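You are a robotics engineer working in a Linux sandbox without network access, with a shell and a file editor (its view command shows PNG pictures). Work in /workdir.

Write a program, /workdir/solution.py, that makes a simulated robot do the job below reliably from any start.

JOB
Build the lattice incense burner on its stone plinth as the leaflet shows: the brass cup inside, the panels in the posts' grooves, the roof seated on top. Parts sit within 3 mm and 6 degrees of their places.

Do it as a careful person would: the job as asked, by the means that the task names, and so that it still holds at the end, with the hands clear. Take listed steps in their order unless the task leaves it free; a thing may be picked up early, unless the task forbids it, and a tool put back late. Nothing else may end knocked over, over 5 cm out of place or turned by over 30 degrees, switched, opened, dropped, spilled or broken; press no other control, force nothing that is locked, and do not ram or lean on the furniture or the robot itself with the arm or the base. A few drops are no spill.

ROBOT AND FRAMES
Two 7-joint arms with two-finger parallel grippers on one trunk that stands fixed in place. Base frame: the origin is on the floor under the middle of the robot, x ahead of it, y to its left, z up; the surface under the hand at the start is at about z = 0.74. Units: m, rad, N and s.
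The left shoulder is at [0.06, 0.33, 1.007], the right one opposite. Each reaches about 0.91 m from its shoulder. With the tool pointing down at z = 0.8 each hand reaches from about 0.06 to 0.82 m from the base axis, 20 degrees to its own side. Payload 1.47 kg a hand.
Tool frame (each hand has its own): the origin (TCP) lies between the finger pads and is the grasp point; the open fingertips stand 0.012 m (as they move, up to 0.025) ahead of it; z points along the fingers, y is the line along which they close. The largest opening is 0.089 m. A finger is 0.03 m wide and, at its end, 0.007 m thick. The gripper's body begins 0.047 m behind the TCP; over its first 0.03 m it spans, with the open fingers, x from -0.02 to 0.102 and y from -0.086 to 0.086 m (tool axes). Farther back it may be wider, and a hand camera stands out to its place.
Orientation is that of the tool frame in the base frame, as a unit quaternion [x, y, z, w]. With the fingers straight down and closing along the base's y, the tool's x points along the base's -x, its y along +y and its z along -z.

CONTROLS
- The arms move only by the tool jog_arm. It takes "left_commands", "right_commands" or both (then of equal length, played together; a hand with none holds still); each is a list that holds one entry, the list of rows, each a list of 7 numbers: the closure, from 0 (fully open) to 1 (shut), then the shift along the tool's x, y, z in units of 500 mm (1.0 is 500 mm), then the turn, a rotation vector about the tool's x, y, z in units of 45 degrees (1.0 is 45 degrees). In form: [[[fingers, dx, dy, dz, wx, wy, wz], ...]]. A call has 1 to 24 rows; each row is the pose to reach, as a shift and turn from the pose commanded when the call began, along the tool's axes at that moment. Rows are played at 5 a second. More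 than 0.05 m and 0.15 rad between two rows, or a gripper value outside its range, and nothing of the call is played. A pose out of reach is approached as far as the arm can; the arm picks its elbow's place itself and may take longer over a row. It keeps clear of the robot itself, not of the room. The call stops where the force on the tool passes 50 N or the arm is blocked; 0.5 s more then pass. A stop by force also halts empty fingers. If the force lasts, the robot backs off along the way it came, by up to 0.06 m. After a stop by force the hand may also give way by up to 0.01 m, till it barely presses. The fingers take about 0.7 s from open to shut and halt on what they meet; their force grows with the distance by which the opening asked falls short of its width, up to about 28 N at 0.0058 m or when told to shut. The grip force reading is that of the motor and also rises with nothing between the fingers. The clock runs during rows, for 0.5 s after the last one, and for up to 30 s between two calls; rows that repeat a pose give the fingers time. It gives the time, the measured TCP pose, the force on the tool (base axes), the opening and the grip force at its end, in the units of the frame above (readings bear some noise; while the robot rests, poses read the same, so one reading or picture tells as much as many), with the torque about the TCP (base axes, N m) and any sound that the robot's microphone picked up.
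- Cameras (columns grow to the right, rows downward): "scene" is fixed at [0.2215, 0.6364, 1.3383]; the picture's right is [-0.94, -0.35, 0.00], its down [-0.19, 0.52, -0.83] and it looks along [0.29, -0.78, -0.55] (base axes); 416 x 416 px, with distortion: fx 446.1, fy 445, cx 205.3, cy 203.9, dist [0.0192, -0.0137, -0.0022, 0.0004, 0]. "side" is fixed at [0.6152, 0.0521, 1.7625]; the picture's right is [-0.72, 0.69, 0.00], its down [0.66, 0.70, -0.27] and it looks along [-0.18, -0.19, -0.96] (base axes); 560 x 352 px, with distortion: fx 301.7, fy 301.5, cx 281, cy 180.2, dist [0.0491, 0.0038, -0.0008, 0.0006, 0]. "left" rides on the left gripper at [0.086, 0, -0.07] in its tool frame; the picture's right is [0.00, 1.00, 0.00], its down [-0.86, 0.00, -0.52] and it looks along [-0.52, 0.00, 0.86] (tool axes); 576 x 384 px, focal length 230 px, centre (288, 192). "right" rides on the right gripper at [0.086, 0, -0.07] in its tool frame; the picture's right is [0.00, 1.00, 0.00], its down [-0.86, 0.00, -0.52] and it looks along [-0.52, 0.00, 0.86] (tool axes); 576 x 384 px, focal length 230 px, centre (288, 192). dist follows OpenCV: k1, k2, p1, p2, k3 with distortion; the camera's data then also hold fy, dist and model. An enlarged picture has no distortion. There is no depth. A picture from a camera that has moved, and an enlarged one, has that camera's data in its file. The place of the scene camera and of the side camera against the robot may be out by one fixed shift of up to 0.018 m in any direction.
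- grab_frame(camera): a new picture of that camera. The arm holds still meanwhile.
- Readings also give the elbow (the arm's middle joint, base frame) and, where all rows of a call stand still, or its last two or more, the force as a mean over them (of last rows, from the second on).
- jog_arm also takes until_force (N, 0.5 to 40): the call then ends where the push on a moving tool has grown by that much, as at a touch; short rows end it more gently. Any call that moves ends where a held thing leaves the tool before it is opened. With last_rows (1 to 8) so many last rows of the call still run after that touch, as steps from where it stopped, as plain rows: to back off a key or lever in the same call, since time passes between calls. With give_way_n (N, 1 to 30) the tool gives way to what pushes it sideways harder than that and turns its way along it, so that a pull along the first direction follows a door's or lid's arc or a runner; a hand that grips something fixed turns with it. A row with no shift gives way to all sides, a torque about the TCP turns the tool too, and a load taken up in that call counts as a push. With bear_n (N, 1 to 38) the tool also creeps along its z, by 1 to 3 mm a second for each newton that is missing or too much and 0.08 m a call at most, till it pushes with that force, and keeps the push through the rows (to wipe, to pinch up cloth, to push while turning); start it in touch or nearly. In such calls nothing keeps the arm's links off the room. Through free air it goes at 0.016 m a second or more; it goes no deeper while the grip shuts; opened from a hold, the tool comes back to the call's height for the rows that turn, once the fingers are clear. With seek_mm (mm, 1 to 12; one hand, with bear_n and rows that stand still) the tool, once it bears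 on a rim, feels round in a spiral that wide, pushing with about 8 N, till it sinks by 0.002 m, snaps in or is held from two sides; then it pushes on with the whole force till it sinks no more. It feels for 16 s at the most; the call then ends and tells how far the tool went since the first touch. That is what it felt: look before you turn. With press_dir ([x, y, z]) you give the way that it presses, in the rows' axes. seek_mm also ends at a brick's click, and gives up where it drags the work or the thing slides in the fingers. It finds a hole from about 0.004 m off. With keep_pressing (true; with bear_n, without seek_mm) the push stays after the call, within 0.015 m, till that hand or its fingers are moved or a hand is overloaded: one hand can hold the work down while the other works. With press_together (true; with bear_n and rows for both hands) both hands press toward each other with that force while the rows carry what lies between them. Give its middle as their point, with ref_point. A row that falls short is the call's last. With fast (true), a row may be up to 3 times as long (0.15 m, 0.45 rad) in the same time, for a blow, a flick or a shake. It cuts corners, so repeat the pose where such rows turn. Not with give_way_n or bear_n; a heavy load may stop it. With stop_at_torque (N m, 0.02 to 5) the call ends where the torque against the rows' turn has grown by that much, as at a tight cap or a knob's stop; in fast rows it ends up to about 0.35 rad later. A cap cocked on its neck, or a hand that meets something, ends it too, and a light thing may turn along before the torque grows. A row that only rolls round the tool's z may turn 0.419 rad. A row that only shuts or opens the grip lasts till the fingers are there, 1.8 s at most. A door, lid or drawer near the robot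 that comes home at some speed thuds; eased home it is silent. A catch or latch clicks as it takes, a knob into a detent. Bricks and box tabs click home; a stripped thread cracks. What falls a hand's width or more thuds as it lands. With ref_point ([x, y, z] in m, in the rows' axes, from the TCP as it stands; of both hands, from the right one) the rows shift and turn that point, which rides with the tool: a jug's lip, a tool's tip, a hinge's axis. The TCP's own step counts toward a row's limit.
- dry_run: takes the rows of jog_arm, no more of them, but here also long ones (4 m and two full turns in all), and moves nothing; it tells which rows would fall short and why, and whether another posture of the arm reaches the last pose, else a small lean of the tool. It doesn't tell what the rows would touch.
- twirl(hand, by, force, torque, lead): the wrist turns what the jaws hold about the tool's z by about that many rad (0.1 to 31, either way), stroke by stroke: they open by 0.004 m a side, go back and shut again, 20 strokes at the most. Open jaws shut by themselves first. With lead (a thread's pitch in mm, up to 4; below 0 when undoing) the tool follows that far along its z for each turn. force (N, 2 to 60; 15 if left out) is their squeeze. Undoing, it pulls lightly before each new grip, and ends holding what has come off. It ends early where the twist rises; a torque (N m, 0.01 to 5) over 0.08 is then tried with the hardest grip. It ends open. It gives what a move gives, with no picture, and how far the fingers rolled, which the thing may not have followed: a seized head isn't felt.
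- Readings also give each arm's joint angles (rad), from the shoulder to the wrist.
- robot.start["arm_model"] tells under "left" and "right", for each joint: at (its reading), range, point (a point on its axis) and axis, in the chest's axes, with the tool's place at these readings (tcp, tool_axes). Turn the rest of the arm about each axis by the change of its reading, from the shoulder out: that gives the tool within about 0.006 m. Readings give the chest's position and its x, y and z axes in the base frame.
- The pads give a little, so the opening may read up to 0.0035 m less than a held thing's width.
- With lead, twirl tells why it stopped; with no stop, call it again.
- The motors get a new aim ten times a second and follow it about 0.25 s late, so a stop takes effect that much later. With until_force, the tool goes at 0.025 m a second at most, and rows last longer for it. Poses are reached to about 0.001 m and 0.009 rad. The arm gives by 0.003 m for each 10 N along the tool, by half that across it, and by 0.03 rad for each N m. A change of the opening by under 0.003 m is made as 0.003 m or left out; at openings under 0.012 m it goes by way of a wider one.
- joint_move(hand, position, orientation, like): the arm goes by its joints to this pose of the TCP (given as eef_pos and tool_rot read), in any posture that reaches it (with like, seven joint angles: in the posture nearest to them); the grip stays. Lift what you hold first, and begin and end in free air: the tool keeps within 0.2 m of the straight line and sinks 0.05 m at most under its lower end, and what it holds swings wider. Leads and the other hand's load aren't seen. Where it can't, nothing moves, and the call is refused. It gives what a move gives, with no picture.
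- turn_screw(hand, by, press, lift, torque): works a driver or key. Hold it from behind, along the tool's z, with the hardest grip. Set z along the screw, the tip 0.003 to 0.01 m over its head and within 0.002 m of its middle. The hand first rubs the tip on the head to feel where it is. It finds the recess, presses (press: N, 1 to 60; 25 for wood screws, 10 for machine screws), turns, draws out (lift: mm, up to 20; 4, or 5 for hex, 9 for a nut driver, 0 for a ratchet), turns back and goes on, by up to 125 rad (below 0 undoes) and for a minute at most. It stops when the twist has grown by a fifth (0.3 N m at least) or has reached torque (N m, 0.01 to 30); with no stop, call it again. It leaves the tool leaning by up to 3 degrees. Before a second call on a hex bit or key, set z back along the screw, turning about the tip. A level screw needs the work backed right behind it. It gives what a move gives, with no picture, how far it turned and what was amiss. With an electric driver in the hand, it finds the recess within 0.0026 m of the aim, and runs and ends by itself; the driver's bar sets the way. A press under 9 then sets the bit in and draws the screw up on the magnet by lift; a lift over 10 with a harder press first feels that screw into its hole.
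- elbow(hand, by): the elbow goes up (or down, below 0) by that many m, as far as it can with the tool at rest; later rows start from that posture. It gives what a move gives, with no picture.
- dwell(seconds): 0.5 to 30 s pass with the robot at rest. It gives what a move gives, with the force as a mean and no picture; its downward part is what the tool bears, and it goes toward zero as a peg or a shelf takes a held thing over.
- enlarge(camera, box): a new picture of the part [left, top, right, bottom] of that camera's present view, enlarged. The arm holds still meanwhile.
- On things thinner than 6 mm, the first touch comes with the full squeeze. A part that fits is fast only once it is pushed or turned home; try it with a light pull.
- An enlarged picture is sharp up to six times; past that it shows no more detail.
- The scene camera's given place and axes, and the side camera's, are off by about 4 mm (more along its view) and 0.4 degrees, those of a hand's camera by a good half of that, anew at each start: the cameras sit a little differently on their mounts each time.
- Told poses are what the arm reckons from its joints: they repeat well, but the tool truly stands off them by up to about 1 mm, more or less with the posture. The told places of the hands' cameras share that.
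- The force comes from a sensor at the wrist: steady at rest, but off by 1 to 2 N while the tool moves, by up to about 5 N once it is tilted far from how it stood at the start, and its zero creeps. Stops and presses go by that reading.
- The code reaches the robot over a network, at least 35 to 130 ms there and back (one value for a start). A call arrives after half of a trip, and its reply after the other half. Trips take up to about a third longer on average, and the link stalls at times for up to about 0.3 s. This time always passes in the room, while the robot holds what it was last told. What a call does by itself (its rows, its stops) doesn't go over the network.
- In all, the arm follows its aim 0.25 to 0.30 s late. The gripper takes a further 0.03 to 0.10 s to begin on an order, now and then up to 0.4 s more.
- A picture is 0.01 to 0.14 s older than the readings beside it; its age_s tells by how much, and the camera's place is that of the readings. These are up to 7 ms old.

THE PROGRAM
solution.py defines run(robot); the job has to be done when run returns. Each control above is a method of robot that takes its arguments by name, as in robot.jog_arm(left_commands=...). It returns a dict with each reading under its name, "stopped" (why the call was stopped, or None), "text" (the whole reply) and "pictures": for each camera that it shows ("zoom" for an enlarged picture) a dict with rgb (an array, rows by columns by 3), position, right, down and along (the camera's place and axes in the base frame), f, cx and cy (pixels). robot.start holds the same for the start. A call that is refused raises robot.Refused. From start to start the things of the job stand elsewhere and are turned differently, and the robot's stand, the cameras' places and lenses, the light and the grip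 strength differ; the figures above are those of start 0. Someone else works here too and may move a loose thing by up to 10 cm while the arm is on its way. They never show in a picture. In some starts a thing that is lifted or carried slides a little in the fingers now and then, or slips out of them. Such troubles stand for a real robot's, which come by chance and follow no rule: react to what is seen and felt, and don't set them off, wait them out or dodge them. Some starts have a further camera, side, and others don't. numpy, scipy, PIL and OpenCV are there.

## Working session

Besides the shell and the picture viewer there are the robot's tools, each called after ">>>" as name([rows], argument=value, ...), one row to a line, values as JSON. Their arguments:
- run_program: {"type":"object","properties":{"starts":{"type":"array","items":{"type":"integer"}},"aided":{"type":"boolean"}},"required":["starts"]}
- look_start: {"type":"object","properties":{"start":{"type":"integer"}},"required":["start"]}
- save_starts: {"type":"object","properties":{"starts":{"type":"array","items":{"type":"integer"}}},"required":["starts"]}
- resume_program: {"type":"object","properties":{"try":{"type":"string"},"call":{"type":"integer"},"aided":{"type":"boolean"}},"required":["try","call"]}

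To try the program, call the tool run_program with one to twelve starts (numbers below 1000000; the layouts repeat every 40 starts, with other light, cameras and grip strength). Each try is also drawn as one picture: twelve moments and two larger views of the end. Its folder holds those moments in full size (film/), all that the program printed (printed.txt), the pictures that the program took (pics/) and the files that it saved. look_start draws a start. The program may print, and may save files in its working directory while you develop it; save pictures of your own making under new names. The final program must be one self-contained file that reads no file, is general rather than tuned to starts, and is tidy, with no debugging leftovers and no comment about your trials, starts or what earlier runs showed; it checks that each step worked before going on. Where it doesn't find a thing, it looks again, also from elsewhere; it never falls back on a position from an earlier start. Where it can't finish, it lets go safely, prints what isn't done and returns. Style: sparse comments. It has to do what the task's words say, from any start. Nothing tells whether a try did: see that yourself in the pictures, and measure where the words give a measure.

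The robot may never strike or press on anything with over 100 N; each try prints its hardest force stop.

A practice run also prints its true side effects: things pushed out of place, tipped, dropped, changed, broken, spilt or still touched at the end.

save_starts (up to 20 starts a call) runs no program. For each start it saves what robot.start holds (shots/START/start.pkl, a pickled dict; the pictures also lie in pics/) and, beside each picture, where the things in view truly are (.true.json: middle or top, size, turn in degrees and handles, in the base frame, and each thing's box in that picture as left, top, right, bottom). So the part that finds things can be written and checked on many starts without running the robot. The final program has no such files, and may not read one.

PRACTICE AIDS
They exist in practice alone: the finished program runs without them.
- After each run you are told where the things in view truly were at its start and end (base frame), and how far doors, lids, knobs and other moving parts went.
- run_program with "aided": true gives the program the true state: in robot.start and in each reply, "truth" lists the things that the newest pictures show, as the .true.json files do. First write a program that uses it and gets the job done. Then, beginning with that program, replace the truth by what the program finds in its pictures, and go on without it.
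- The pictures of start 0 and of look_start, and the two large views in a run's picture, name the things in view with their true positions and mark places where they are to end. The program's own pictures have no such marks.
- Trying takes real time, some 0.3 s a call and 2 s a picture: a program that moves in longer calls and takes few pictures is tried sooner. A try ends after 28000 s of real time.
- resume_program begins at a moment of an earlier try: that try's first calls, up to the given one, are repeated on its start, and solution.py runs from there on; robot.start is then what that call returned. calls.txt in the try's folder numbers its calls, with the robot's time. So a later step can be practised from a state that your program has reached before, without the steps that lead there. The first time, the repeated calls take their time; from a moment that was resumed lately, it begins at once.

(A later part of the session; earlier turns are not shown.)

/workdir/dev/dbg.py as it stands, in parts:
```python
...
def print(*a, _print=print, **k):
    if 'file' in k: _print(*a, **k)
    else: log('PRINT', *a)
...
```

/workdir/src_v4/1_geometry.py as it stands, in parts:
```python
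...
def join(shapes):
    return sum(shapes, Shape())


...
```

>>> run_program(starts=[100,101,102,103,104,105,106,107,108,109,110,111])

```text
start 100: the program ran to its end; ended at 524 s after 435 calls; force stops 0; side effects: none; picture: runs/035_start100/film.png
truly, at the start (base frame, m): brass ash cup middle [0.612, -0.302, 0.752], turned -59.0 degrees; grooved post middle [0.726, 0.377, 0.797], turned -89.0 degrees; grooved post middle [0.727, 0.312, 0.797], turned 1.0 degrees; grooved post middle [0.727, 0.247, 0.797], turned -89.0 degrees; grooved post middle [0.728, 0.182, 0.797], turned -179.0 degrees; lattice panel middle [0.641, -0.084, 0.787], turned -3.0 degrees; lattice panel middle [0.639, -0.127, 0.787], turned -3.0 degrees; lattice panel middle [0.637, -0.171, 0.787], turned -3.0 degrees; lattice panel middle [0.635, -0.215, 0.787], turned -3.0 degrees; stepped roof middle [0.597, 0.341, 0.769], turned -107.0 degrees; black thumb nut middle [0.56, 0.66, 0.752], turned -90.0 degrees; brass collar middle [0.56, 0.75, 0.744], turned -90.0 degrees; swivel cover middle [0.65, 0.68, 0.746], turned -87.0 degrees; panel holder middle [0.638, -0.149, 0.753], turned -93.0 degrees; dark tier middle [0.75, 0.68, 0.751], turned -93.0 degrees; bottom tier middle [0.7, 0.88, 0.793], turned -90.0 degrees
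truly, at the end (base frame, m): brass ash cup middle [0.691, 0.061, 0.774], turned -59.0 degrees; grooved post middle [0.648, 0.102, 0.801], turned -90.0 degrees; grooved post middle [0.732, 0.018, 0.801], turned 90.0 degrees; grooved post middle [0.648, 0.018, 0.801], turned 0.0 degrees; grooved post middle [0.732, 0.102, 0.801], turned -180.0 degrees; lattice panel middle [0.69, 0.102, 0.809], turned 0.0 degrees; lattice panel middle [0.732, 0.059, 0.809], turned -89.0 degrees; lattice panel middle [0.691, 0.018, 0.809], turned 0.0 degrees; lattice panel middle [0.647, 0.06, 0.809], turned 90.0 degrees; stepped roof middle [0.69, 0.06, 0.874], turned -180.0 degrees; black thumb nut middle [0.56, 0.66, 0.752], turned -90.0 degrees; swivel cover middle [0.65, 0.68, 0.746], turned -87.0 degrees; carousel disc middle [0.677, -0.74, 0.765], turned -70.0 degrees; dark tier middle [0.75, 0.68, 0.751], turned -93.0 degrees

start 101: the program ran to its end; ended at 545 s after 433 calls; force stops 0; side effects: none; picture: runs/035_start101/film.png
truly, at the start (base frame, m): brass ash cup middle [0.561, -0.226, 0.752], turned 175.0 degrees; grooved post middle [0.702, 0.33, 0.797], turned -82.0 degrees; grooved post middle [0.711, 0.266, 0.797], turned 8.0 degrees; grooved post middle [0.72, 0.201, 0.797], turned -82.0 degrees; grooved post middle [0.729, 0.137, 0.797], turned -172.0 degrees; lattice panel middle [0.701, -0.125, 0.787], turned -1.0 degrees; lattice panel middle [0.7, -0.169, 0.787], turned -1.0 degrees; lattice panel middle [0.699, -0.213, 0.787], turned -1.0 degrees; lattice panel middle [0.699, -0.257, 0.787], turned -1.0 degrees; stepped roof middle [0.574, 0.257, 0.769], turned -29.0 degrees; black thumb nut middle [0.51, 0.61,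 0.752], turned -90.0 degrees; brass collar middle [0.51, 0.7, 0.744], turned -90.0 degrees; swivel cover middle [0.6, 0.63, 0.746], turned -87.0 degrees; dark tier middle [0.7, 0.63, 0.751], turned -93.0 degrees; bottom tier middle [0.65, 0.83, 0.793], turned -90.0 degrees; panel holder middle [0.7, -0.191, 0.753], turned -91.0 degrees
truly, at the end (base frame, m): brass ash cup middle [0.64, 0.011, 0.774], turned -155.0 degrees; grooved post middle [0.598, 0.052, 0.801], turned -90.0 degrees; grooved post middle [0.682, -0.032, 0.801], turned 90.0 degrees; grooved post middle [0.598, -0.032, 0.801], turned 1.0 degrees; grooved post middle [0.682, 0.052, 0.801], turned -180.0 degrees; lattice panel middle [0.682, 0.01, 0.809], turned 91.0 degrees; lattice panel middle [0.64, 0.052, 0.809], turned 0.0 degrees; lattice panel middle [0.597, 0.01, 0.809], turned 90.0 degrees; lattice panel middle [0.641, -0.032, 0.809], turned 0.0 degrees; stepped roof middle [0.64, 0.011, 0.875], turned -89.0 degrees; black thumb nut middle [0.51, 0.61, 0.752], turned -90.0 degrees; brass collar middle [0.51, 0.7, 0.744], turned -90.0 degrees; swivel cover middle [0.6, 0.63, 0.746], turned -87.0 degrees; dark tier middle [0.7, 0.63, 0.751], turned -93.0 degrees; carousel disc middle [0.627, -0.79, 0.765], turned -70.0 degrees; bottom tier middle [0.65, 0.83, 0.793], turned -90.0 degrees

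start 102: the program ran to its end; ended at 545 s after 432 calls; force stops 0; side effects: none; picture: runs/035_start102/film.png
truly, at the start (base frame, m): brass ash cup middle [0.527, -0.101, 0.752], turned -163.0 degrees; grooved post middle [0.701, 0.489, 0.797], turned -94.0 degrees; grooved post middle [0.697, 0.424, 0.797], turned -4.0 degrees; grooved post middle [0.692, 0.359, 0.797], turned -94.0 degrees; grooved post middle [0.687, 0.294, 0.797], turned 176.0 degrees; lattice panel middle [0.695, -0.06, 0.787], turned 1.0 degrees; lattice panel middle [0.696, -0.104, 0.787], turned 1.0 degrees; lattice panel middle [0.696, -0.148, 0.787], turned 1.0 degrees; lattice panel middle [0.697, -0.192, 0.787], turned 1.0 degrees; stepped roof middle [0.58, 0.394, 0.769], turned -178.0 degrees; panel holder middle [0.696, -0.126, 0.753], turned -89.0 degrees; black thumb nut middle [0.51, 0.71, 0.752], turned -90.0 degrees; stone plinth middle [0.64, 0.11, 0.754], turned -90.0 degrees; brass collar middle [0.51, 0.8, 0.744], turned -90.0 degrees
truly, at the end (base frame, m): brass ash cup middle [0.641, 0.11, 0.774], turned -163.0 degrees; grooved post middle [0.682, 0.152, 0.801], turned -180.0 degrees; grooved post middle [0.598, 0.068, 0.801], turned 0.0 degrees; grooved post middle [0.598, 0.152, 0.801], turned -90.0 degrees; grooved post middle [0.682, 0.068, 0.801], turned 90.0 degrees; lattice panel middle [0.682, 0.11, 0.809], turned -90.0 degrees; lattice panel middle [0.64, 0.151, 0.809], turned 0.0 degrees; lattice panel middle [0.64, 0.068, 0.809], turned 0.0 degrees; lattice panel middle [0.598, 0.11, 0.809], turned 90.0 degrees; stepped roof middle [0.64, 0.11, 0.875], turned -180.0 degrees; black thumb nut middle [0.51, 0.71, 0.752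], turned -90.0 degrees; carousel disc middle [0.627, -0.69, 0.765], turned -70.0 degrees; swivel cover middle [0.6, 0.73, 0.746], turned -87.0 degrees; brass collar middle [0.51, 0.8, 0.744], turned -90.0 degrees; dark tier middle [0.7, 0.73, 0.751], turned -93.0 degrees

start 103: the program ran to its end; ended at 618 s after 483 calls; force stops 0; side effects: none; picture: runs/035_start103/film.png
truly, at the start (base frame, m): brass ash cup middle [0.648, -0.276, 0.752], turned -160.0 degrees; grooved post middle [0.573, 0.316, 0.797], turned -87.0 degrees; grooved post middle [0.577, 0.251, 0.797], turned 3.0 degrees; grooved post middle [0.58, 0.186, 0.797], turned -87.0 degrees; grooved post middle [0.584, 0.121, 0.797], turned -177.0 degrees; lattice panel middle [0.497, -0.181, 0.787], turned -9.0 degrees; lattice panel middle [0.49, -0.224, 0.787], turned -9.0 degrees; lattice panel middle [0.483, -0.268, 0.787], turned -9.0 degrees; lattice panel middle [0.477, -0.311, 0.787], turned -9.0 degrees; stepped roof middle [0.426, 0.147, 0.769], turned -71.0 degrees; post holder middle [0.578, 0.218, 0.75], turned -87.0 degrees; stone plinth middle [0.54, -0.04, 0.754], turned -90.0 degrees; leaflet middle [0.777, 0.001, 0.873], turned -94.0 degrees; panel holder middle [0.487, -0.246, 0.753], turned -99.0 degrees
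truly, at the end (base frame, m): brass ash cup middle [0.54, -0.039, 0.774], turned 158.0 degrees; grooved post middle [0.582, 0.002, 0.801], turned -180.0 degrees; grooved post middle [0.498, -0.081, 0.801], turned 0.0 degrees; grooved post middle [0.498, 0.002, 0.801], turned -91.0 degrees; grooved post middle [0.582, -0.082, 0.801], turned 90.0 degrees; lattice panel middle [0.582, -0.04, 0.809], turned 89.0 degrees; lattice panel middle [0.498, -0.039, 0.809], turned 90.0 degrees; lattice panel middle [0.541, 0.002, 0.809], turned 0.0 degrees; lattice panel middle [0.54, -0.082, 0.809], turned -1.0 degrees; stepped roof middle [0.54, -0.04, 0.875], turned -91.0 degrees; swivel cover middle [0.5, 0.58, 0.746], turned -87.0 degrees; black thumb nut middle [0.41, 0.56, 0.752], turned -90.0 degrees; brass collar middle [0.41, 0.65, 0.744], turned -90.0 degrees; dark tier middle [0.6, 0.58, 0.751], turned -93.0 degrees; bottom tier middle [0.55, 0.78, 0.793], turned -90.0 degrees; carousel disc middle [0.527, -0.84, 0.765], turned -70.0 degrees

start 104: the program ran to its end; ended at 544 s after 442 calls; force stops 0; side effects: none; picture: runs/035_start104/film.png
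truly, at the start (base frame, m): brass ash cup middle [0.487, -0.357, 0.752], turned 169.0 degrees; grooved post middle [0.638, 0.326, 0.797], turned -93.0 degrees; grooved post middle [0.636, 0.261, 0.797], turned -3.0 degrees; grooved post middle [0.633, 0.196, 0.797], turned -93.0 degrees; grooved post middle [0.63, 0.131, 0.797], turned 177.0 degrees; lattice panel middle [0.615, -0.184, 0.787], turned -1.0 degrees; lattice panel middle [0.614, -0.228, 0.787], turned -1.0 degrees; lattice panel middle [0.613, -0.272, 0.787], turned -1.0 degrees; lattice panel middle [0.613, -0.316, 0.787], turned -1.0 degrees; stepped roof middle [0.443, 0.109, 0.769], turned -1.0 degrees; stone plinth middle [0.54, -0.04, 0.754], turned -90.0 degrees; post holder middle [0.634, 0.229, 0.75], turned -93.0 degrees; panel holder middle [0.614, -0.25, 0.753], turned -91.0 degrees; leaflet middle [0.79, -0.018, 0.873], turned -92.0 degrees
truly, at the end (base frame, m): brass ash cup middle [0.54, -0.039, 0.774], turned -100.0 degrees; grooved post middle [0.582, 0.002, 0.801], turned -180.0 degrees; grooved post middle [0.498, -0.082, 0.801], turned 0.0 degrees; grooved post middle [0.498, 0.002, 0.801], turned -91.0 degrees; grooved post middle [0.582, -0.082, 0.801], turned 90.0 degrees; lattice panel middle [0.582, -0.04, 0.809], turned 90.0 degrees; lattice panel middle [0.498, -0.04, 0.809], turned 90.0 degrees; lattice panel middle [0.54, 0.002, 0.809], turned 0.0 degrees; lattice panel middle [0.54, -0.082, 0.809], turned 0.0 degrees; stepped roof middle [0.54, -0.039, 0.874], turned 0.0 degrees; swivel cover middle [0.5, 0.58, 0.746], turned -87.0 degrees; black thumb nut middle [0.41, 0.56, 0.752], turned -90.0 degrees; brass collar middle [0.41, 0.65, 0.744], turned -90.0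 degrees; dark tier middle [0.6, 0.58, 0.751], turned -93.0 degrees; bottom tier middle [0.55, 0.78, 0.793], turned -90.0 degrees; carousel disc middle [0.527, -0.84, 0.765], turned -70.0 degrees

start 105: the program ran to its end; ended at 661 s after 482 calls; force stops 0; side effects: none; picture: runs/035_start105/film.png
truly, at the start (base frame, m): brass ash cup middle [0.697, -0.327, 0.752], turned 141.0 degrees; grooved post middle [0.698, 0.377, 0.797], turned -114.0 degrees; grooved post middle [0.671, 0.318, 0.797], turned -24.0 degrees; grooved post middle [0.645, 0.259, 0.797], turned -114.0 degrees; grooved post middle [0.618, 0.2, 0.797], turned 156.0 degrees; lattice panel middle [0.602, -0.067, 0.787], turned -16.0 degrees; lattice panel middle [0.59, -0.11, 0.787], turned -16.0 degrees; lattice panel middle [0.578, -0.152, 0.787], turned -16.0 degrees; lattice panel middle [0.566, -0.194, 0.787], turned -16.0 degrees; stepped roof middle [0.473, 0.169, 0.769], turned 80.0 degrees; black thumb nut middle [0.51, 0.66, 0.752], turned -90.0 degrees; brass collar middle [0.51, 0.75, 0.744], turned -90.0 degrees; swivel cover middle [0.6, 0.68, 0.746], turned -87.0 degrees; panel holder middle [0.584, -0.131, 0.753], turned -106.0 degrees; dark tier middle [0.7, 0.68, 0.751], turned -93.0 degrees; bottom tier middle [0.65, 0.88, 0.793], turned -90.0 degrees
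truly, at the end (base frame, m): brass ash cup middle [0.641, 0.061, 0.774], turned 171.0 degrees; grooved post middle [0.682, 0.102, 0.801], turned 179.0 degrees; grooved post middle [0.598, 0.018, 0.801], turned 1.0 degrees; grooved post middle [0.598, 0.102, 0.801], turned -90.0 degrees; grooved post middle [0.682, 0.018, 0.801], turned 90.0 degrees; lattice panel middle [0.682, 0.06, 0.809], turned -90.0 degrees; lattice panel middle [0.64, 0.103, 0.809], turned 0.0 degrees; lattice panel middle [0.64, 0.019, 0.809], turned 0.0 degrees; lattice panel middle [0.597, 0.061, 0.809], turned 90.0 degrees; stepped roof middle [0.64, 0.06, 0.875], turned 90.0 degrees; black thumb nut middle [0.51, 0.66, 0.752], turned -90.0 degrees; swivel cover middle [0.6, 0.68, 0.746], turned -87.0 degrees; brass collar middle [0.51, 0.75, 0.744], turned -90.0 degrees; carousel disc middle [0.627, -0.74, 0.765], turned -70.0 degrees; dark tier middle [0.7, 0.68, 0.751], turned -93.0 degrees

start 106: the program ran to its end; ended at 521 s after 432 calls; force stops 0; side effects: none; picture: runs/035_start106/film.png
truly, at the start (base frame, m): brass ash cup middle [0.572, -0.076, 0.752], turned 33.0 degrees; grooved post middle [0.75, 0.338, 0.797], turned -90.0 degrees; grooved post middle [0.75, 0.273, 0.797], turned 0.0 degrees; grooved post middle [0.75, 0.208, 0.797], turned -90.0 degrees; grooved post middle [0.75, 0.143, 0.797], turned -180.0 degrees; lattice panel middle [0.614, -0.156, 0.787], turned -2.0 degrees; lattice panel middle [0.612, -0.2, 0.787], turned -2.0 degrees; lattice panel middle [0.611, -0.244, 0.787], turned -2.0 degrees; lattice panel middle [0.609, -0.288, 0.787], turned -2.0 degrees; stepped roof middle [0.582, 0.238, 0.769], turned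 126.0 degrees; black thumb nut middle [0.56, 0.61, 0.752], turned -90.0 degrees; brass collar middle [0.56, 0.7, 0.744], turned -90.0 degrees; panel holder middle [0.611, -0.222, 0.753], turned -92.0 degrees; swivel cover middle [0.65, 0.63, 0.746], turned -87.0 degrees; bottom tier middle [0.7, 0.83, 0.793], turned -90.0 degrees; dark tier middle [0.75, 0.63, 0.751], turned -93.0 degrees
truly, at the end (base frame, m): brass ash cup middle [0.691, 0.01, 0.774], turned 33.0 degrees; grooved post middle [0.648, 0.053, 0.801], turned -89.0 degrees; grooved post middle [0.732, -0.032, 0.801], turned 90.0 degrees; grooved post middle [0.648, -0.032, 0.801], turned 0.0 degrees; grooved post middle [0.732, 0.052, 0.801], turned -180.0 degrees; lattice panel middle [0.733, 0.01, 0.809], turned -90.0 degrees; lattice panel middle [0.691, -0.032, 0.809], turned 0.0 degrees; lattice panel middle [0.69, 0.052, 0.809], turned 0.0 degrees; lattice panel middle [0.648, 0.011, 0.809], turned 90.0 degrees; stepped roof middle [0.69, 0.011, 0.875], turned 90.0 degrees; black thumb nut middle [0.56, 0.61, 0.752], turned -90.0 degrees; brass collar middle [0.56, 0.7, 0.744], turned -90.0 degrees; swivel cover middle [0.65, 0.63, 0.746], turned -87.0 degrees; carousel disc middle [0.677, -0.79, 0.765], turned -70.0 degrees; dark tier middle [0.75, 0.63, 0.751], turned -93.0 degrees; bottom tier middle [0.7, 0.83, 0.793], turned -90.0 degrees

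start 107: the program ran to its end; ended at 803 s after 592 calls; force stops 0; side effects: none; picture: runs/035_start107/film.png
truly, at the start (base frame, m): brass ash cup middle [0.507, 0.127, 0.752], turned -156.0 degrees; grooved post middle [0.681, 0.402, 0.797], turned -68.0 degrees; grooved post middle [0.706, 0.341, 0.797], turned 22.0 degrees; grooved post middle [0.73, 0.281, 0.797], turned -68.0 degrees; grooved post middle [0.754, 0.221, 0.797], turned -158.0 degrees; lattice panel middle [0.569, -0.103, 0.787], turned -1.0 degrees; lattice panel middle [0.569, -0.147, 0.787], turned -1.0 degrees; lattice panel middle [0.568, -0.191, 0.787], turned -1.0 degrees; lattice panel middle [0.567, -0.235, 0.787], turned -1.0 degrees; stepped roof middle [0.557, 0.358, 0.769], turned 95.0 degrees; panel holder middle [0.568, -0.169, 0.753], turned -91.0 degrees; stone plinth middle [0.64, 0.06, 0.754], turned -90.0 degrees
truly, at the end (base frame, m): brass ash cup middle [0.641, 0.06, 0.774], turned -156.0 degrees; grooved post middle [0.598, 0.018, 0.801], turned 0.0 degrees; grooved post middle [0.682, 0.019, 0.801], turned 90.0 degrees; grooved post middle [0.598, 0.102, 0.801], turned -90.0 degrees; grooved post middle [0.682, 0.102, 0.801], turned 180.0 degrees; lattice panel middle [0.682, 0.06, 0.809], turned -90.0 degrees; lattice panel middle [0.641, 0.102, 0.809], turned 0.0 degrees; lattice panel middle [0.641, 0.019, 0.809], turned 0.0 degrees; lattice panel middle [0.598, 0.061, 0.809], turned 90.0 degrees; stepped roof middle [0.64, 0.06, 0.875], turned 0.0 degrees; black thumb nut middle [0.51, 0.66, 0.752], turned -90.0 degrees; swivel cover middle [0.6, 0.68, 0.746], turned -87.0 degrees; carousel disc middle [0.627, -0.74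, 0.765], turned -70.0 degrees; dark tier middle [0.7, 0.68, 0.751], turned -93.0 degrees; bottom tier middle [0.65, 0.88, 0.793], turned -90.0 degrees

start 108: the program ran to its end; ended at 640 s after 497 calls; force stops 0; side effects: none; picture: runs/035_start108/film.png
truly, at the start (base frame, m): brass ash cup middle [0.518, 0.192, 0.752], turned 89.0 degrees; grooved post middle [0.7, 0.395, 0.797], turned -91.0 degrees; grooved post middle [0.699, 0.33, 0.797], turned -1.0 degrees; grooved post middle [0.699, 0.265, 0.797], turned -91.0 degrees; grooved post middle [0.698, 0.2, 0.797], turned 179.0 degrees; lattice panel middle [0.615, -0.061, 0.787], turned 4.0 degrees; lattice panel middle [0.619, -0.105, 0.787], turned 4.0 degrees; lattice panel middle [0.622, -0.149, 0.787], turned 4.0 degrees; lattice panel middle [0.625, -0.193, 0.787], turned 4.0 degrees; stepped roof middle [0.533, 0.358, 0.769], turned 123.0 degrees; carousel disc middle [0.627, -0.74, 0.765], turned -70.0 degrees; black thumb nut middle [0.51, 0.66, 0.752], turned -90.0 degrees; brass collar middle [0.51, 0.75, 0.744], turned -90.0 degrees
truly, at the end (base frame, m): brass ash cup middle [0.641, 0.06, 0.774], turned 90.0 degrees; grooved post middle [0.598, 0.102, 0.801], turned -90.0 degrees; grooved post middle [0.598, 0.018, 0.801], turned 0.0 degrees; grooved post middle [0.682, 0.102, 0.801], turned 180.0 degrees; grooved post middle [0.682, 0.018, 0.801], turned 88.0 degrees; lattice panel middle [0.682, 0.06, 0.809], turned -90.0 degrees; lattice panel middle [0.641, 0.102, 0.809], turned 0.0 degrees; lattice panel middle [0.64, 0.019, 0.809], turned 0.0 degrees; lattice panel middle [0.598, 0.06, 0.809], turned 90.0 degrees; stepped roof middle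 [0.641, 0.06, 0.874], turned 90.0 degrees; carousel disc middle [0.627, -0.74, 0.765], turned -70.0 degrees

start 109: the program ran to its end; ended at 564 s after 471 calls; force stops 0; side effects: none; picture: runs/035_start109/film.png
truly, at the start (base frame, m): brass ash cup middle [0.501, 0.157, 0.752], turned -107.0 degrees; grooved post middle [0.776, 0.406, 0.797], turned -102.0 degrees; grooved post middle [0.762, 0.343, 0.797], turned -12.0 degrees; grooved post middle [0.748, 0.279, 0.797], turned -102.0 degrees; grooved post middle [0.734, 0.216, 0.797], turned 168.0 degrees; lattice panel middle [0.624, -0.134, 0.787], turned 32.0 degrees; lattice panel middle [0.648, -0.172, 0.787], turned 32.0 degrees; lattice panel middle [0.672, -0.209, 0.787], turned 32.0 degrees; lattice panel middle [0.695, -0.246, 0.787], turned 32.0 degrees; stepped roof middle [0.588, 0.35, 0.769], turned 117.0 degrees; black thumb nut middle [0.56, 0.66, 0.752], turned -90.0 degrees; brass collar middle [0.56, 0.75, 0.744], turned -90.0 degrees; swivel cover middle [0.65, 0.68, 0.746], turned -87.0 degrees
truly, at the end (base frame, m): brass ash cup middle [0.691, 0.06, 0.774], turned -107.0 degrees; grooved post middle [0.648, 0.102, 0.801], turned -90.0 degrees; grooved post middle [0.648, 0.018, 0.801], turned 0.0 degrees; grooved post middle [0.732, 0.102, 0.801], turned 180.0 degrees; grooved post middle [0.732, 0.018, 0.801], turned 90.0 degrees; lattice panel middle [0.732, 0.06, 0.809], turned -89.0 degrees; lattice panel middle [0.649, 0.061, 0.809], turned 90.0 degrees; lattice panel middle [0.69, 0.102, 0.809], turned 0.0 degrees; lattice panel middle [0.691, 0.018, 0.809], turned 0.0 degrees; stepped roof middle [0.689, 0.061, 0.875], turned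 90.0 degrees; black thumb nut middle [0.56, 0.66, 0.752], turned -90.0 degrees; brass collar middle [0.56, 0.75, 0.744], turned -90.0 degrees; swivel cover middle [0.65, 0.68, 0.746], turned -87.0 degrees; carousel disc middle [0.677, -0.74, 0.765], turned -70.0 degrees; dark tier middle [0.75, 0.68, 0.751], turned -93.0 degrees

start 110: the program ran to its end; ended at 536 s after 435 calls; force stops 0; side effects: none; picture: runs/035_start110/film.png
truly, at the start (base frame, m): brass ash cup middle [0.495, -0.037, 0.752], turned 146.0 degrees; grooved post middle [0.722, 0.496, 0.797], turned -84.0 degrees; grooved post middle [0.729, 0.431, 0.797], turned 6.0 degrees; grooved post middle [0.735, 0.367, 0.797], turned -84.0 degrees; grooved post middle [0.742, 0.302, 0.797], turned -174.0 degrees; lattice panel middle [0.598, 0.011, 0.787], turned -4.0 degrees; lattice panel middle [0.595, -0.033, 0.787], turned -4.0 degrees; lattice panel middle [0.592, -0.077, 0.787], turned -4.0 degrees; lattice panel middle [0.589, -0.121, 0.787], turned -4.0 degrees; stepped roof middle [0.596, 0.542, 0.769], turned -180.0 degrees; panel holder middle [0.593, -0.055, 0.753], turned -94.0 degrees; stone plinth middle [0.69, 0.16, 0.754], turned -90.0 degrees
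truly, at the end (base frame, m): brass ash cup middle [0.691, 0.16, 0.774], turned 146.0 degrees; grooved post middle [0.732, 0.202, 0.801], turned 180.0 degrees; grooved post middle [0.648, 0.118, 0.801], turned 1.0 degrees; grooved post middle [0.648, 0.202, 0.801], turned -90.0 degrees; grooved post middle [0.732, 0.118, 0.801], turned 90.0 degrees; lattice panel middle [0.732, 0.16, 0.809], turned -90.0 degrees; lattice panel middle [0.648, 0.16, 0.809], turned -89.0 degrees; lattice panel middle [0.691, 0.118, 0.809], turned 0.0 degrees; lattice panel middle [0.69, 0.202, 0.809], turned 0.0 degrees; stepped roof middle [0.69, 0.16, 0.875], turned 90.0 degrees; black thumb nut middle [0.56, 0.76, 0.752], turned -90.0 degrees; carousel disc middle [0.677, -0.64, 0.765], turned -70.0 degrees; swivel cover middle [0.65, 0.78, 0.746], turned -87.0 degrees

start 111: the program ran to its end; ended at 566 s after 456 calls; force stops 0; side effects: none; picture: runs/035_start111/film.png
truly, at the start (base frame, m): brass ash cup middle [0.447, -0.028, 0.752], turned -132.0 degrees; grooved post middle [0.684, 0.41, 0.797], turned -80.0 degrees; grooved post middle [0.695, 0.346, 0.797], turned 10.0 degrees; grooved post middle [0.706, 0.282, 0.797], turned -80.0 degrees; grooved post middle [0.717, 0.217, 0.797], turned -170.0 degrees; lattice panel middle [0.716, -0.088, 0.787], turned -39.0 degrees; lattice panel middle [0.688, -0.122, 0.787], turned -39.0 degrees; lattice panel middle [0.661, -0.157, 0.787], turned -39.0 degrees; lattice panel middle [0.633, -0.191, 0.787], turned -39.0 degrees; stepped roof middle [0.532, 0.374, 0.769], turned 32.0 degrees; stone plinth middle [0.64, 0.06, 0.754], turned -90.0 degrees; post holder middle [0.701, 0.314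, 0.75], turned -80.0 degrees; carousel disc middle [0.627, -0.74, 0.765], turned -70.0 degrees
truly, at the end (base frame, m): brass ash cup middle [0.641, 0.06, 0.774], turned -132.0 degrees; grooved post middle [0.682, 0.102, 0.801], turned -180.0 degrees; grooved post middle [0.598, 0.018, 0.801], turned 0.0 degrees; grooved post middle [0.598, 0.102, 0.801], turned -91.0 degrees; grooved post middle [0.682, 0.018, 0.801], turned 90.0 degrees; lattice panel middle [0.682, 0.06, 0.809], turned -90.0 degrees; lattice panel middle [0.64, 0.018, 0.809], turned 0.0 degrees; lattice panel middle [0.598, 0.06, 0.809], turned 90.0 degrees; lattice panel middle [0.64, 0.102, 0.809], turned 0.0 degrees; stepped roof middle [0.64, 0.059, 0.874], turned 0.0 degrees; black thumb nut middle [0.51, 0.66, 0.752], turned -90.0 degrees; swivel cover middle [0.6, 0.68, 0.746], turned -87.0 degrees; brass collar middle [0.51, 0.75, 0.744], turned -90.0 degrees; carousel disc middle [0.627, -0.74, 0.765], turned -70.0 degrees; dark tier middle [0.7, 0.68, 0.751], turned -93.0 degrees; bottom tier middle [0.65, 0.88, 0.793], turned -90.0 degrees
```

```bash
cd /workdir; for d in runs/035_*; do echo $d printed:$(wc -c < $d/printed.txt) grab:$(grep -c grab_frame $d/calls.txt) at $(grep grab_frame $d/calls.txt | awk 'NR>6 && NR%6==1{printf $1" "}') joint:$(grep -c joint_move $d/calls.txt) pics:$(ls $d/pics | grep -c png); done; cat runs/035_*/printed.txt | sort | uniq -c; ls runs/035_start107/pics | head -8; ls runs/035_start107/film
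```

```text
runs/035_start100 printed:0 grab:6 at joint:2 pics:186
runs/035_start101 printed:0 grab:6 at joint:3 pics:186
runs/035_start102 printed:0 grab:6 at joint:2 pics:186
runs/035_start103 printed:0 grab:12 at 74 joint:6 pics:199
runs/035_start104 printed:0 grab:6 at joint:5 pics:186
runs/035_start105 printed:0 grab:12 at 410 joint:4 pics:200
runs/035_start106 printed:0 grab:6 at joint:2 pics:186
runs/035_start107 printed:0 grab:24 at 188 468 519 joint:8 pics:228
runs/035_start108 printed:0 grab:12 at 117 joint:4 pics:208
runs/035_start109 printed:0 grab:6 at joint:2 pics:212
runs/035_start110 printed:0 grab:6 at joint:2 pics:186
runs/035_start111 printed:0 grab:6 at joint:2 pics:202
000_left.json
000_left.png
000_right.json
000_right.png
000_scene.json
000_scene.png
000_side.json
000_side.png
00_0s.png
01_24s.png
02_76s.png
03_105s.png
04_136s.png
05_193s.png
06_242s.png
07_349s.png
08_437s.png
09_543s.png
10_749s.png
11_803s.png
```

View /workdir/runs/035_start107/film.png

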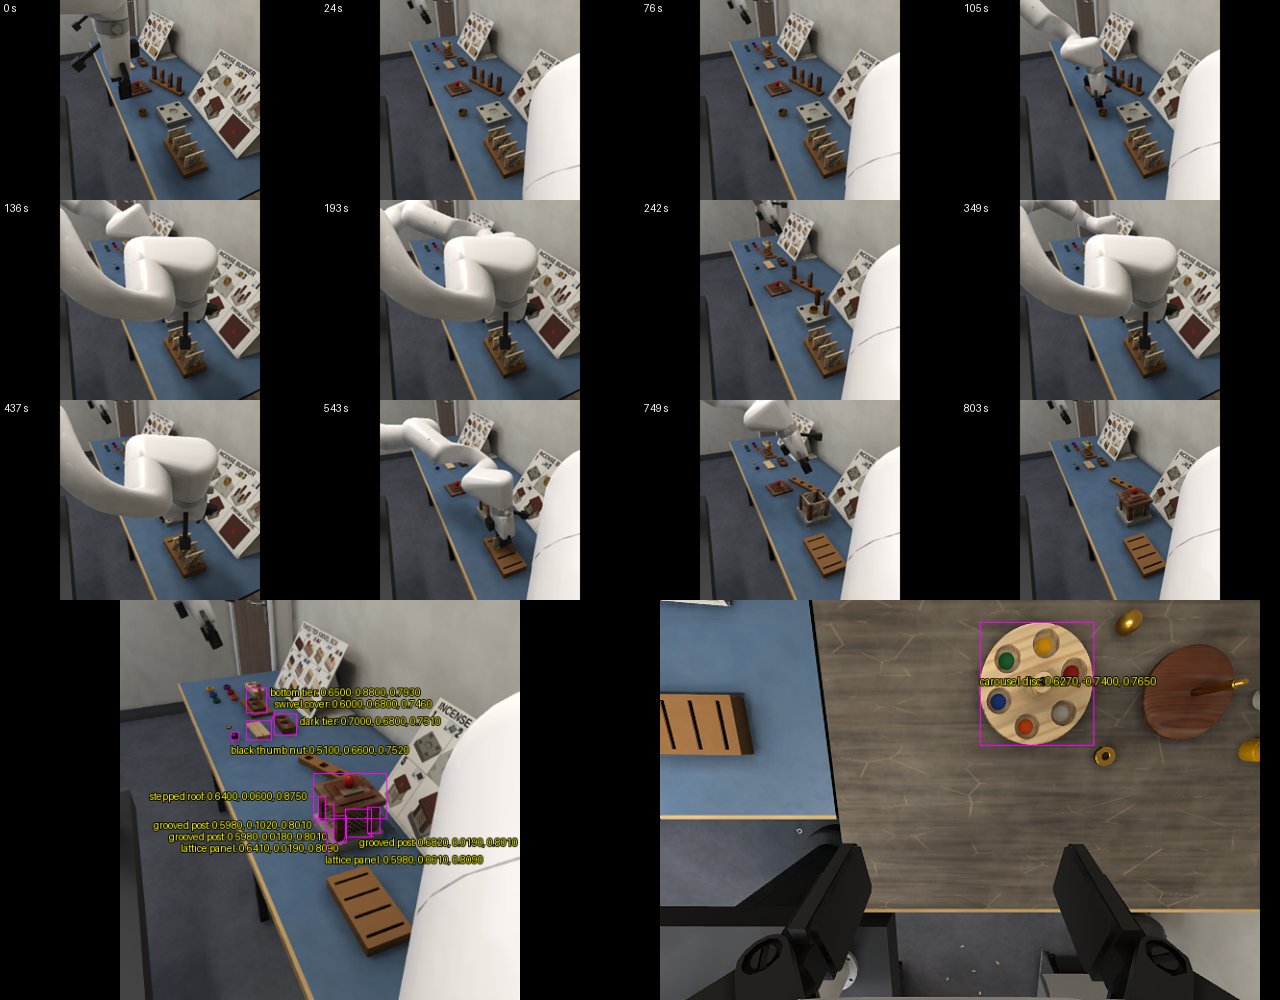

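```bash
cd /workdir; ls runs/035_start103/pics | sed -n '9,30p' | tr '\n' ' '; cat > dev/why.py <<'E'
# for final runs: the two pictures before each new search and one close picture after it
import sys,glob,cv2,numpy as np,os
rows=[]
for d in sorted(sum((glob.glob(f'/workdir/runs/{a}*') for a in sys.argv[1:]),[])):
    calls=[l.split() for l in open(d+'/calls.txt') if l[0].isdigit()]
    shots=[c for c in calls if c[-1] in('grab_frame','enlarge')]
    pics=sorted((f for f in glob.glob(d+'/pics/*.png') if not os.path.basename(f).startswith('000_')),key=lambda f:int(os.path.basename(f).split('_')[0]))
    assert len(pics)==len(shots),(d,len(pics),len(shots))
    g=[k for k,c in enumerate(shots) if c[-1]=='grab_frame'][6::6]
    for k in g:
        row=[]
        for n in (k-2,k-1,k+7,k+8):
            im=cv2.resize(cv2.imread(pics[min(n,len(pics)-1)]),(300,200),interpolation=cv2.INTER_AREA); cv2.putText(im,d.split('start')[1]+'@'+shots[min(n,len(pics)-1)][0],(3,15),0,.55,(0,255,255),2); row.append(im)
        rows.append(np.hstack(row)); print(d.split('/')[-1],'search at',shots[k][0],'after',' '.join(c[-1][:4] for c in calls[int(shots[k-1][0])-1:int(shots[k][0])-1])[:90])
cv2.imwrite('/tmp/m.png',np.vstack(rows))
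E
python dev/why.py 035
```

```text
007_zoom.json 007_zoom.png 008_zoom.json 008_zoom.png 010_left.json 010_left.png 013_left.json 013_left.png 015_left.json 015_left.png 019_zoom.json 019_zoom.png 020_zoom.json 020_zoom.png 022_right.json 022_right.png 025_right.json 025_right.png 027_right.json 027_right.png 030_zoom.json 030_zoom.png 035_start103 search at 74 after enla jog_ jog_ jog_ jog_ jog_ join jog_ jog_ jog_ join jog_
035_start105 search at 410 after enla jog_ jog_ jog_ join jog_ jog_ join jog_
035_start107 search at 188 after enla jog_ jog_ jog_ jog_ jog_ jog_ jog_ jog_ join jog_ jog_ join jog_
035_start107 search at 468 after enla jog_ jog_ jog_ jog_ jog_ jog_ jog_ jog_ join jog_ jog_ join jog_
035_start107 search at 519 after enla jog_ jog_ jog_ jog_ jog_ jog_ jog_ jog_ join jog_ jog_ join jog_
035_start108 search at 117 after enla jog_ jog_ jog_ jog_ jog_ jog_ jog_ jog_ jog_ join jog_ jog_ join jog_
```

View /tmp/m.png

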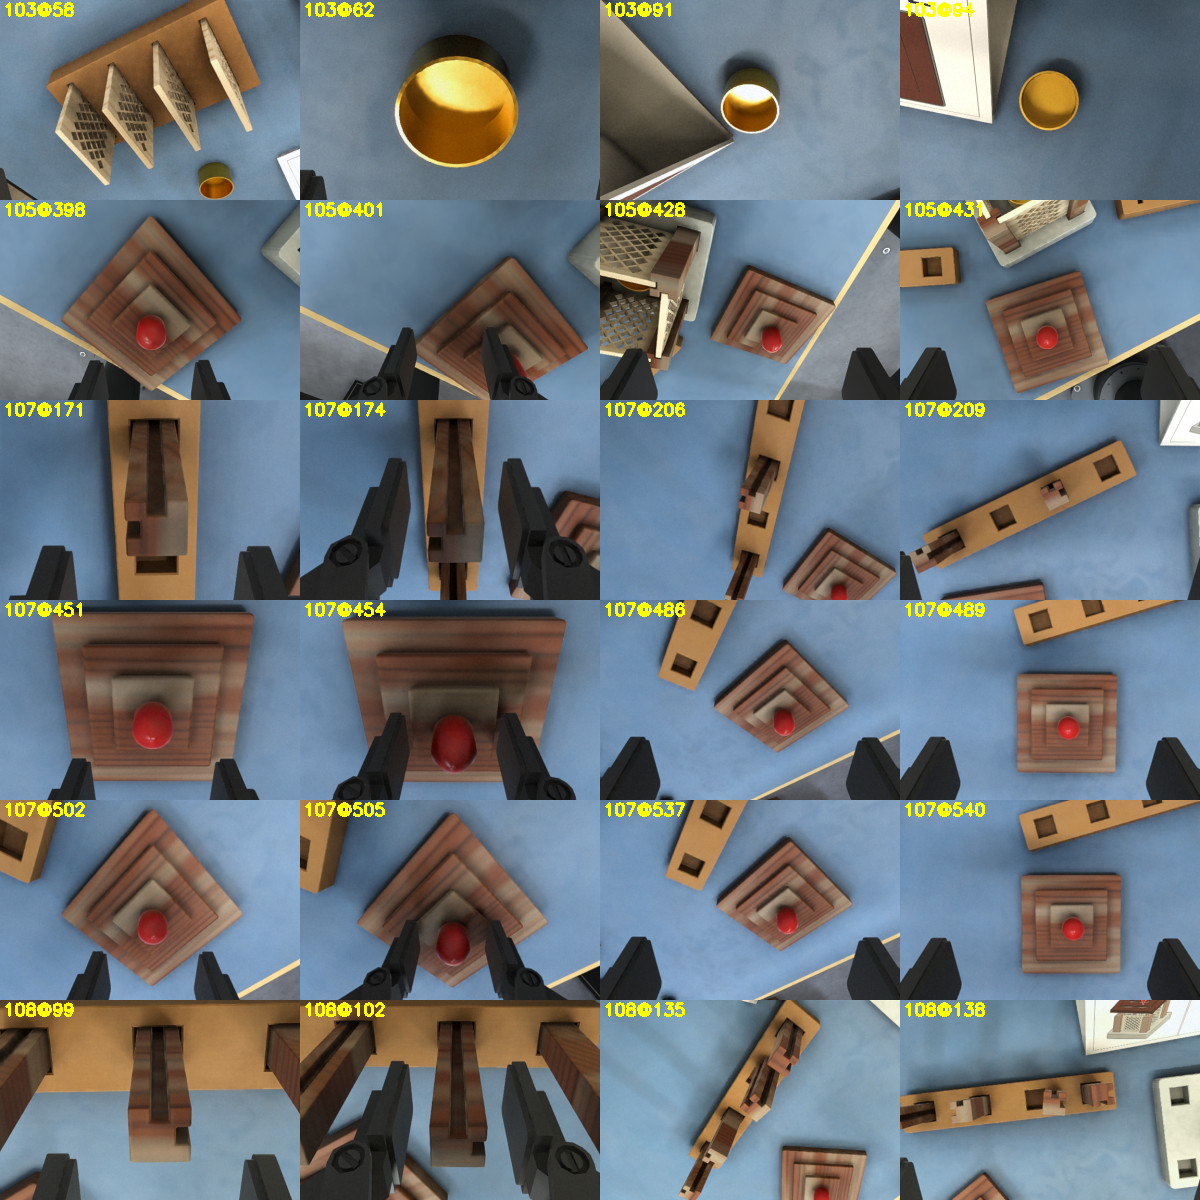

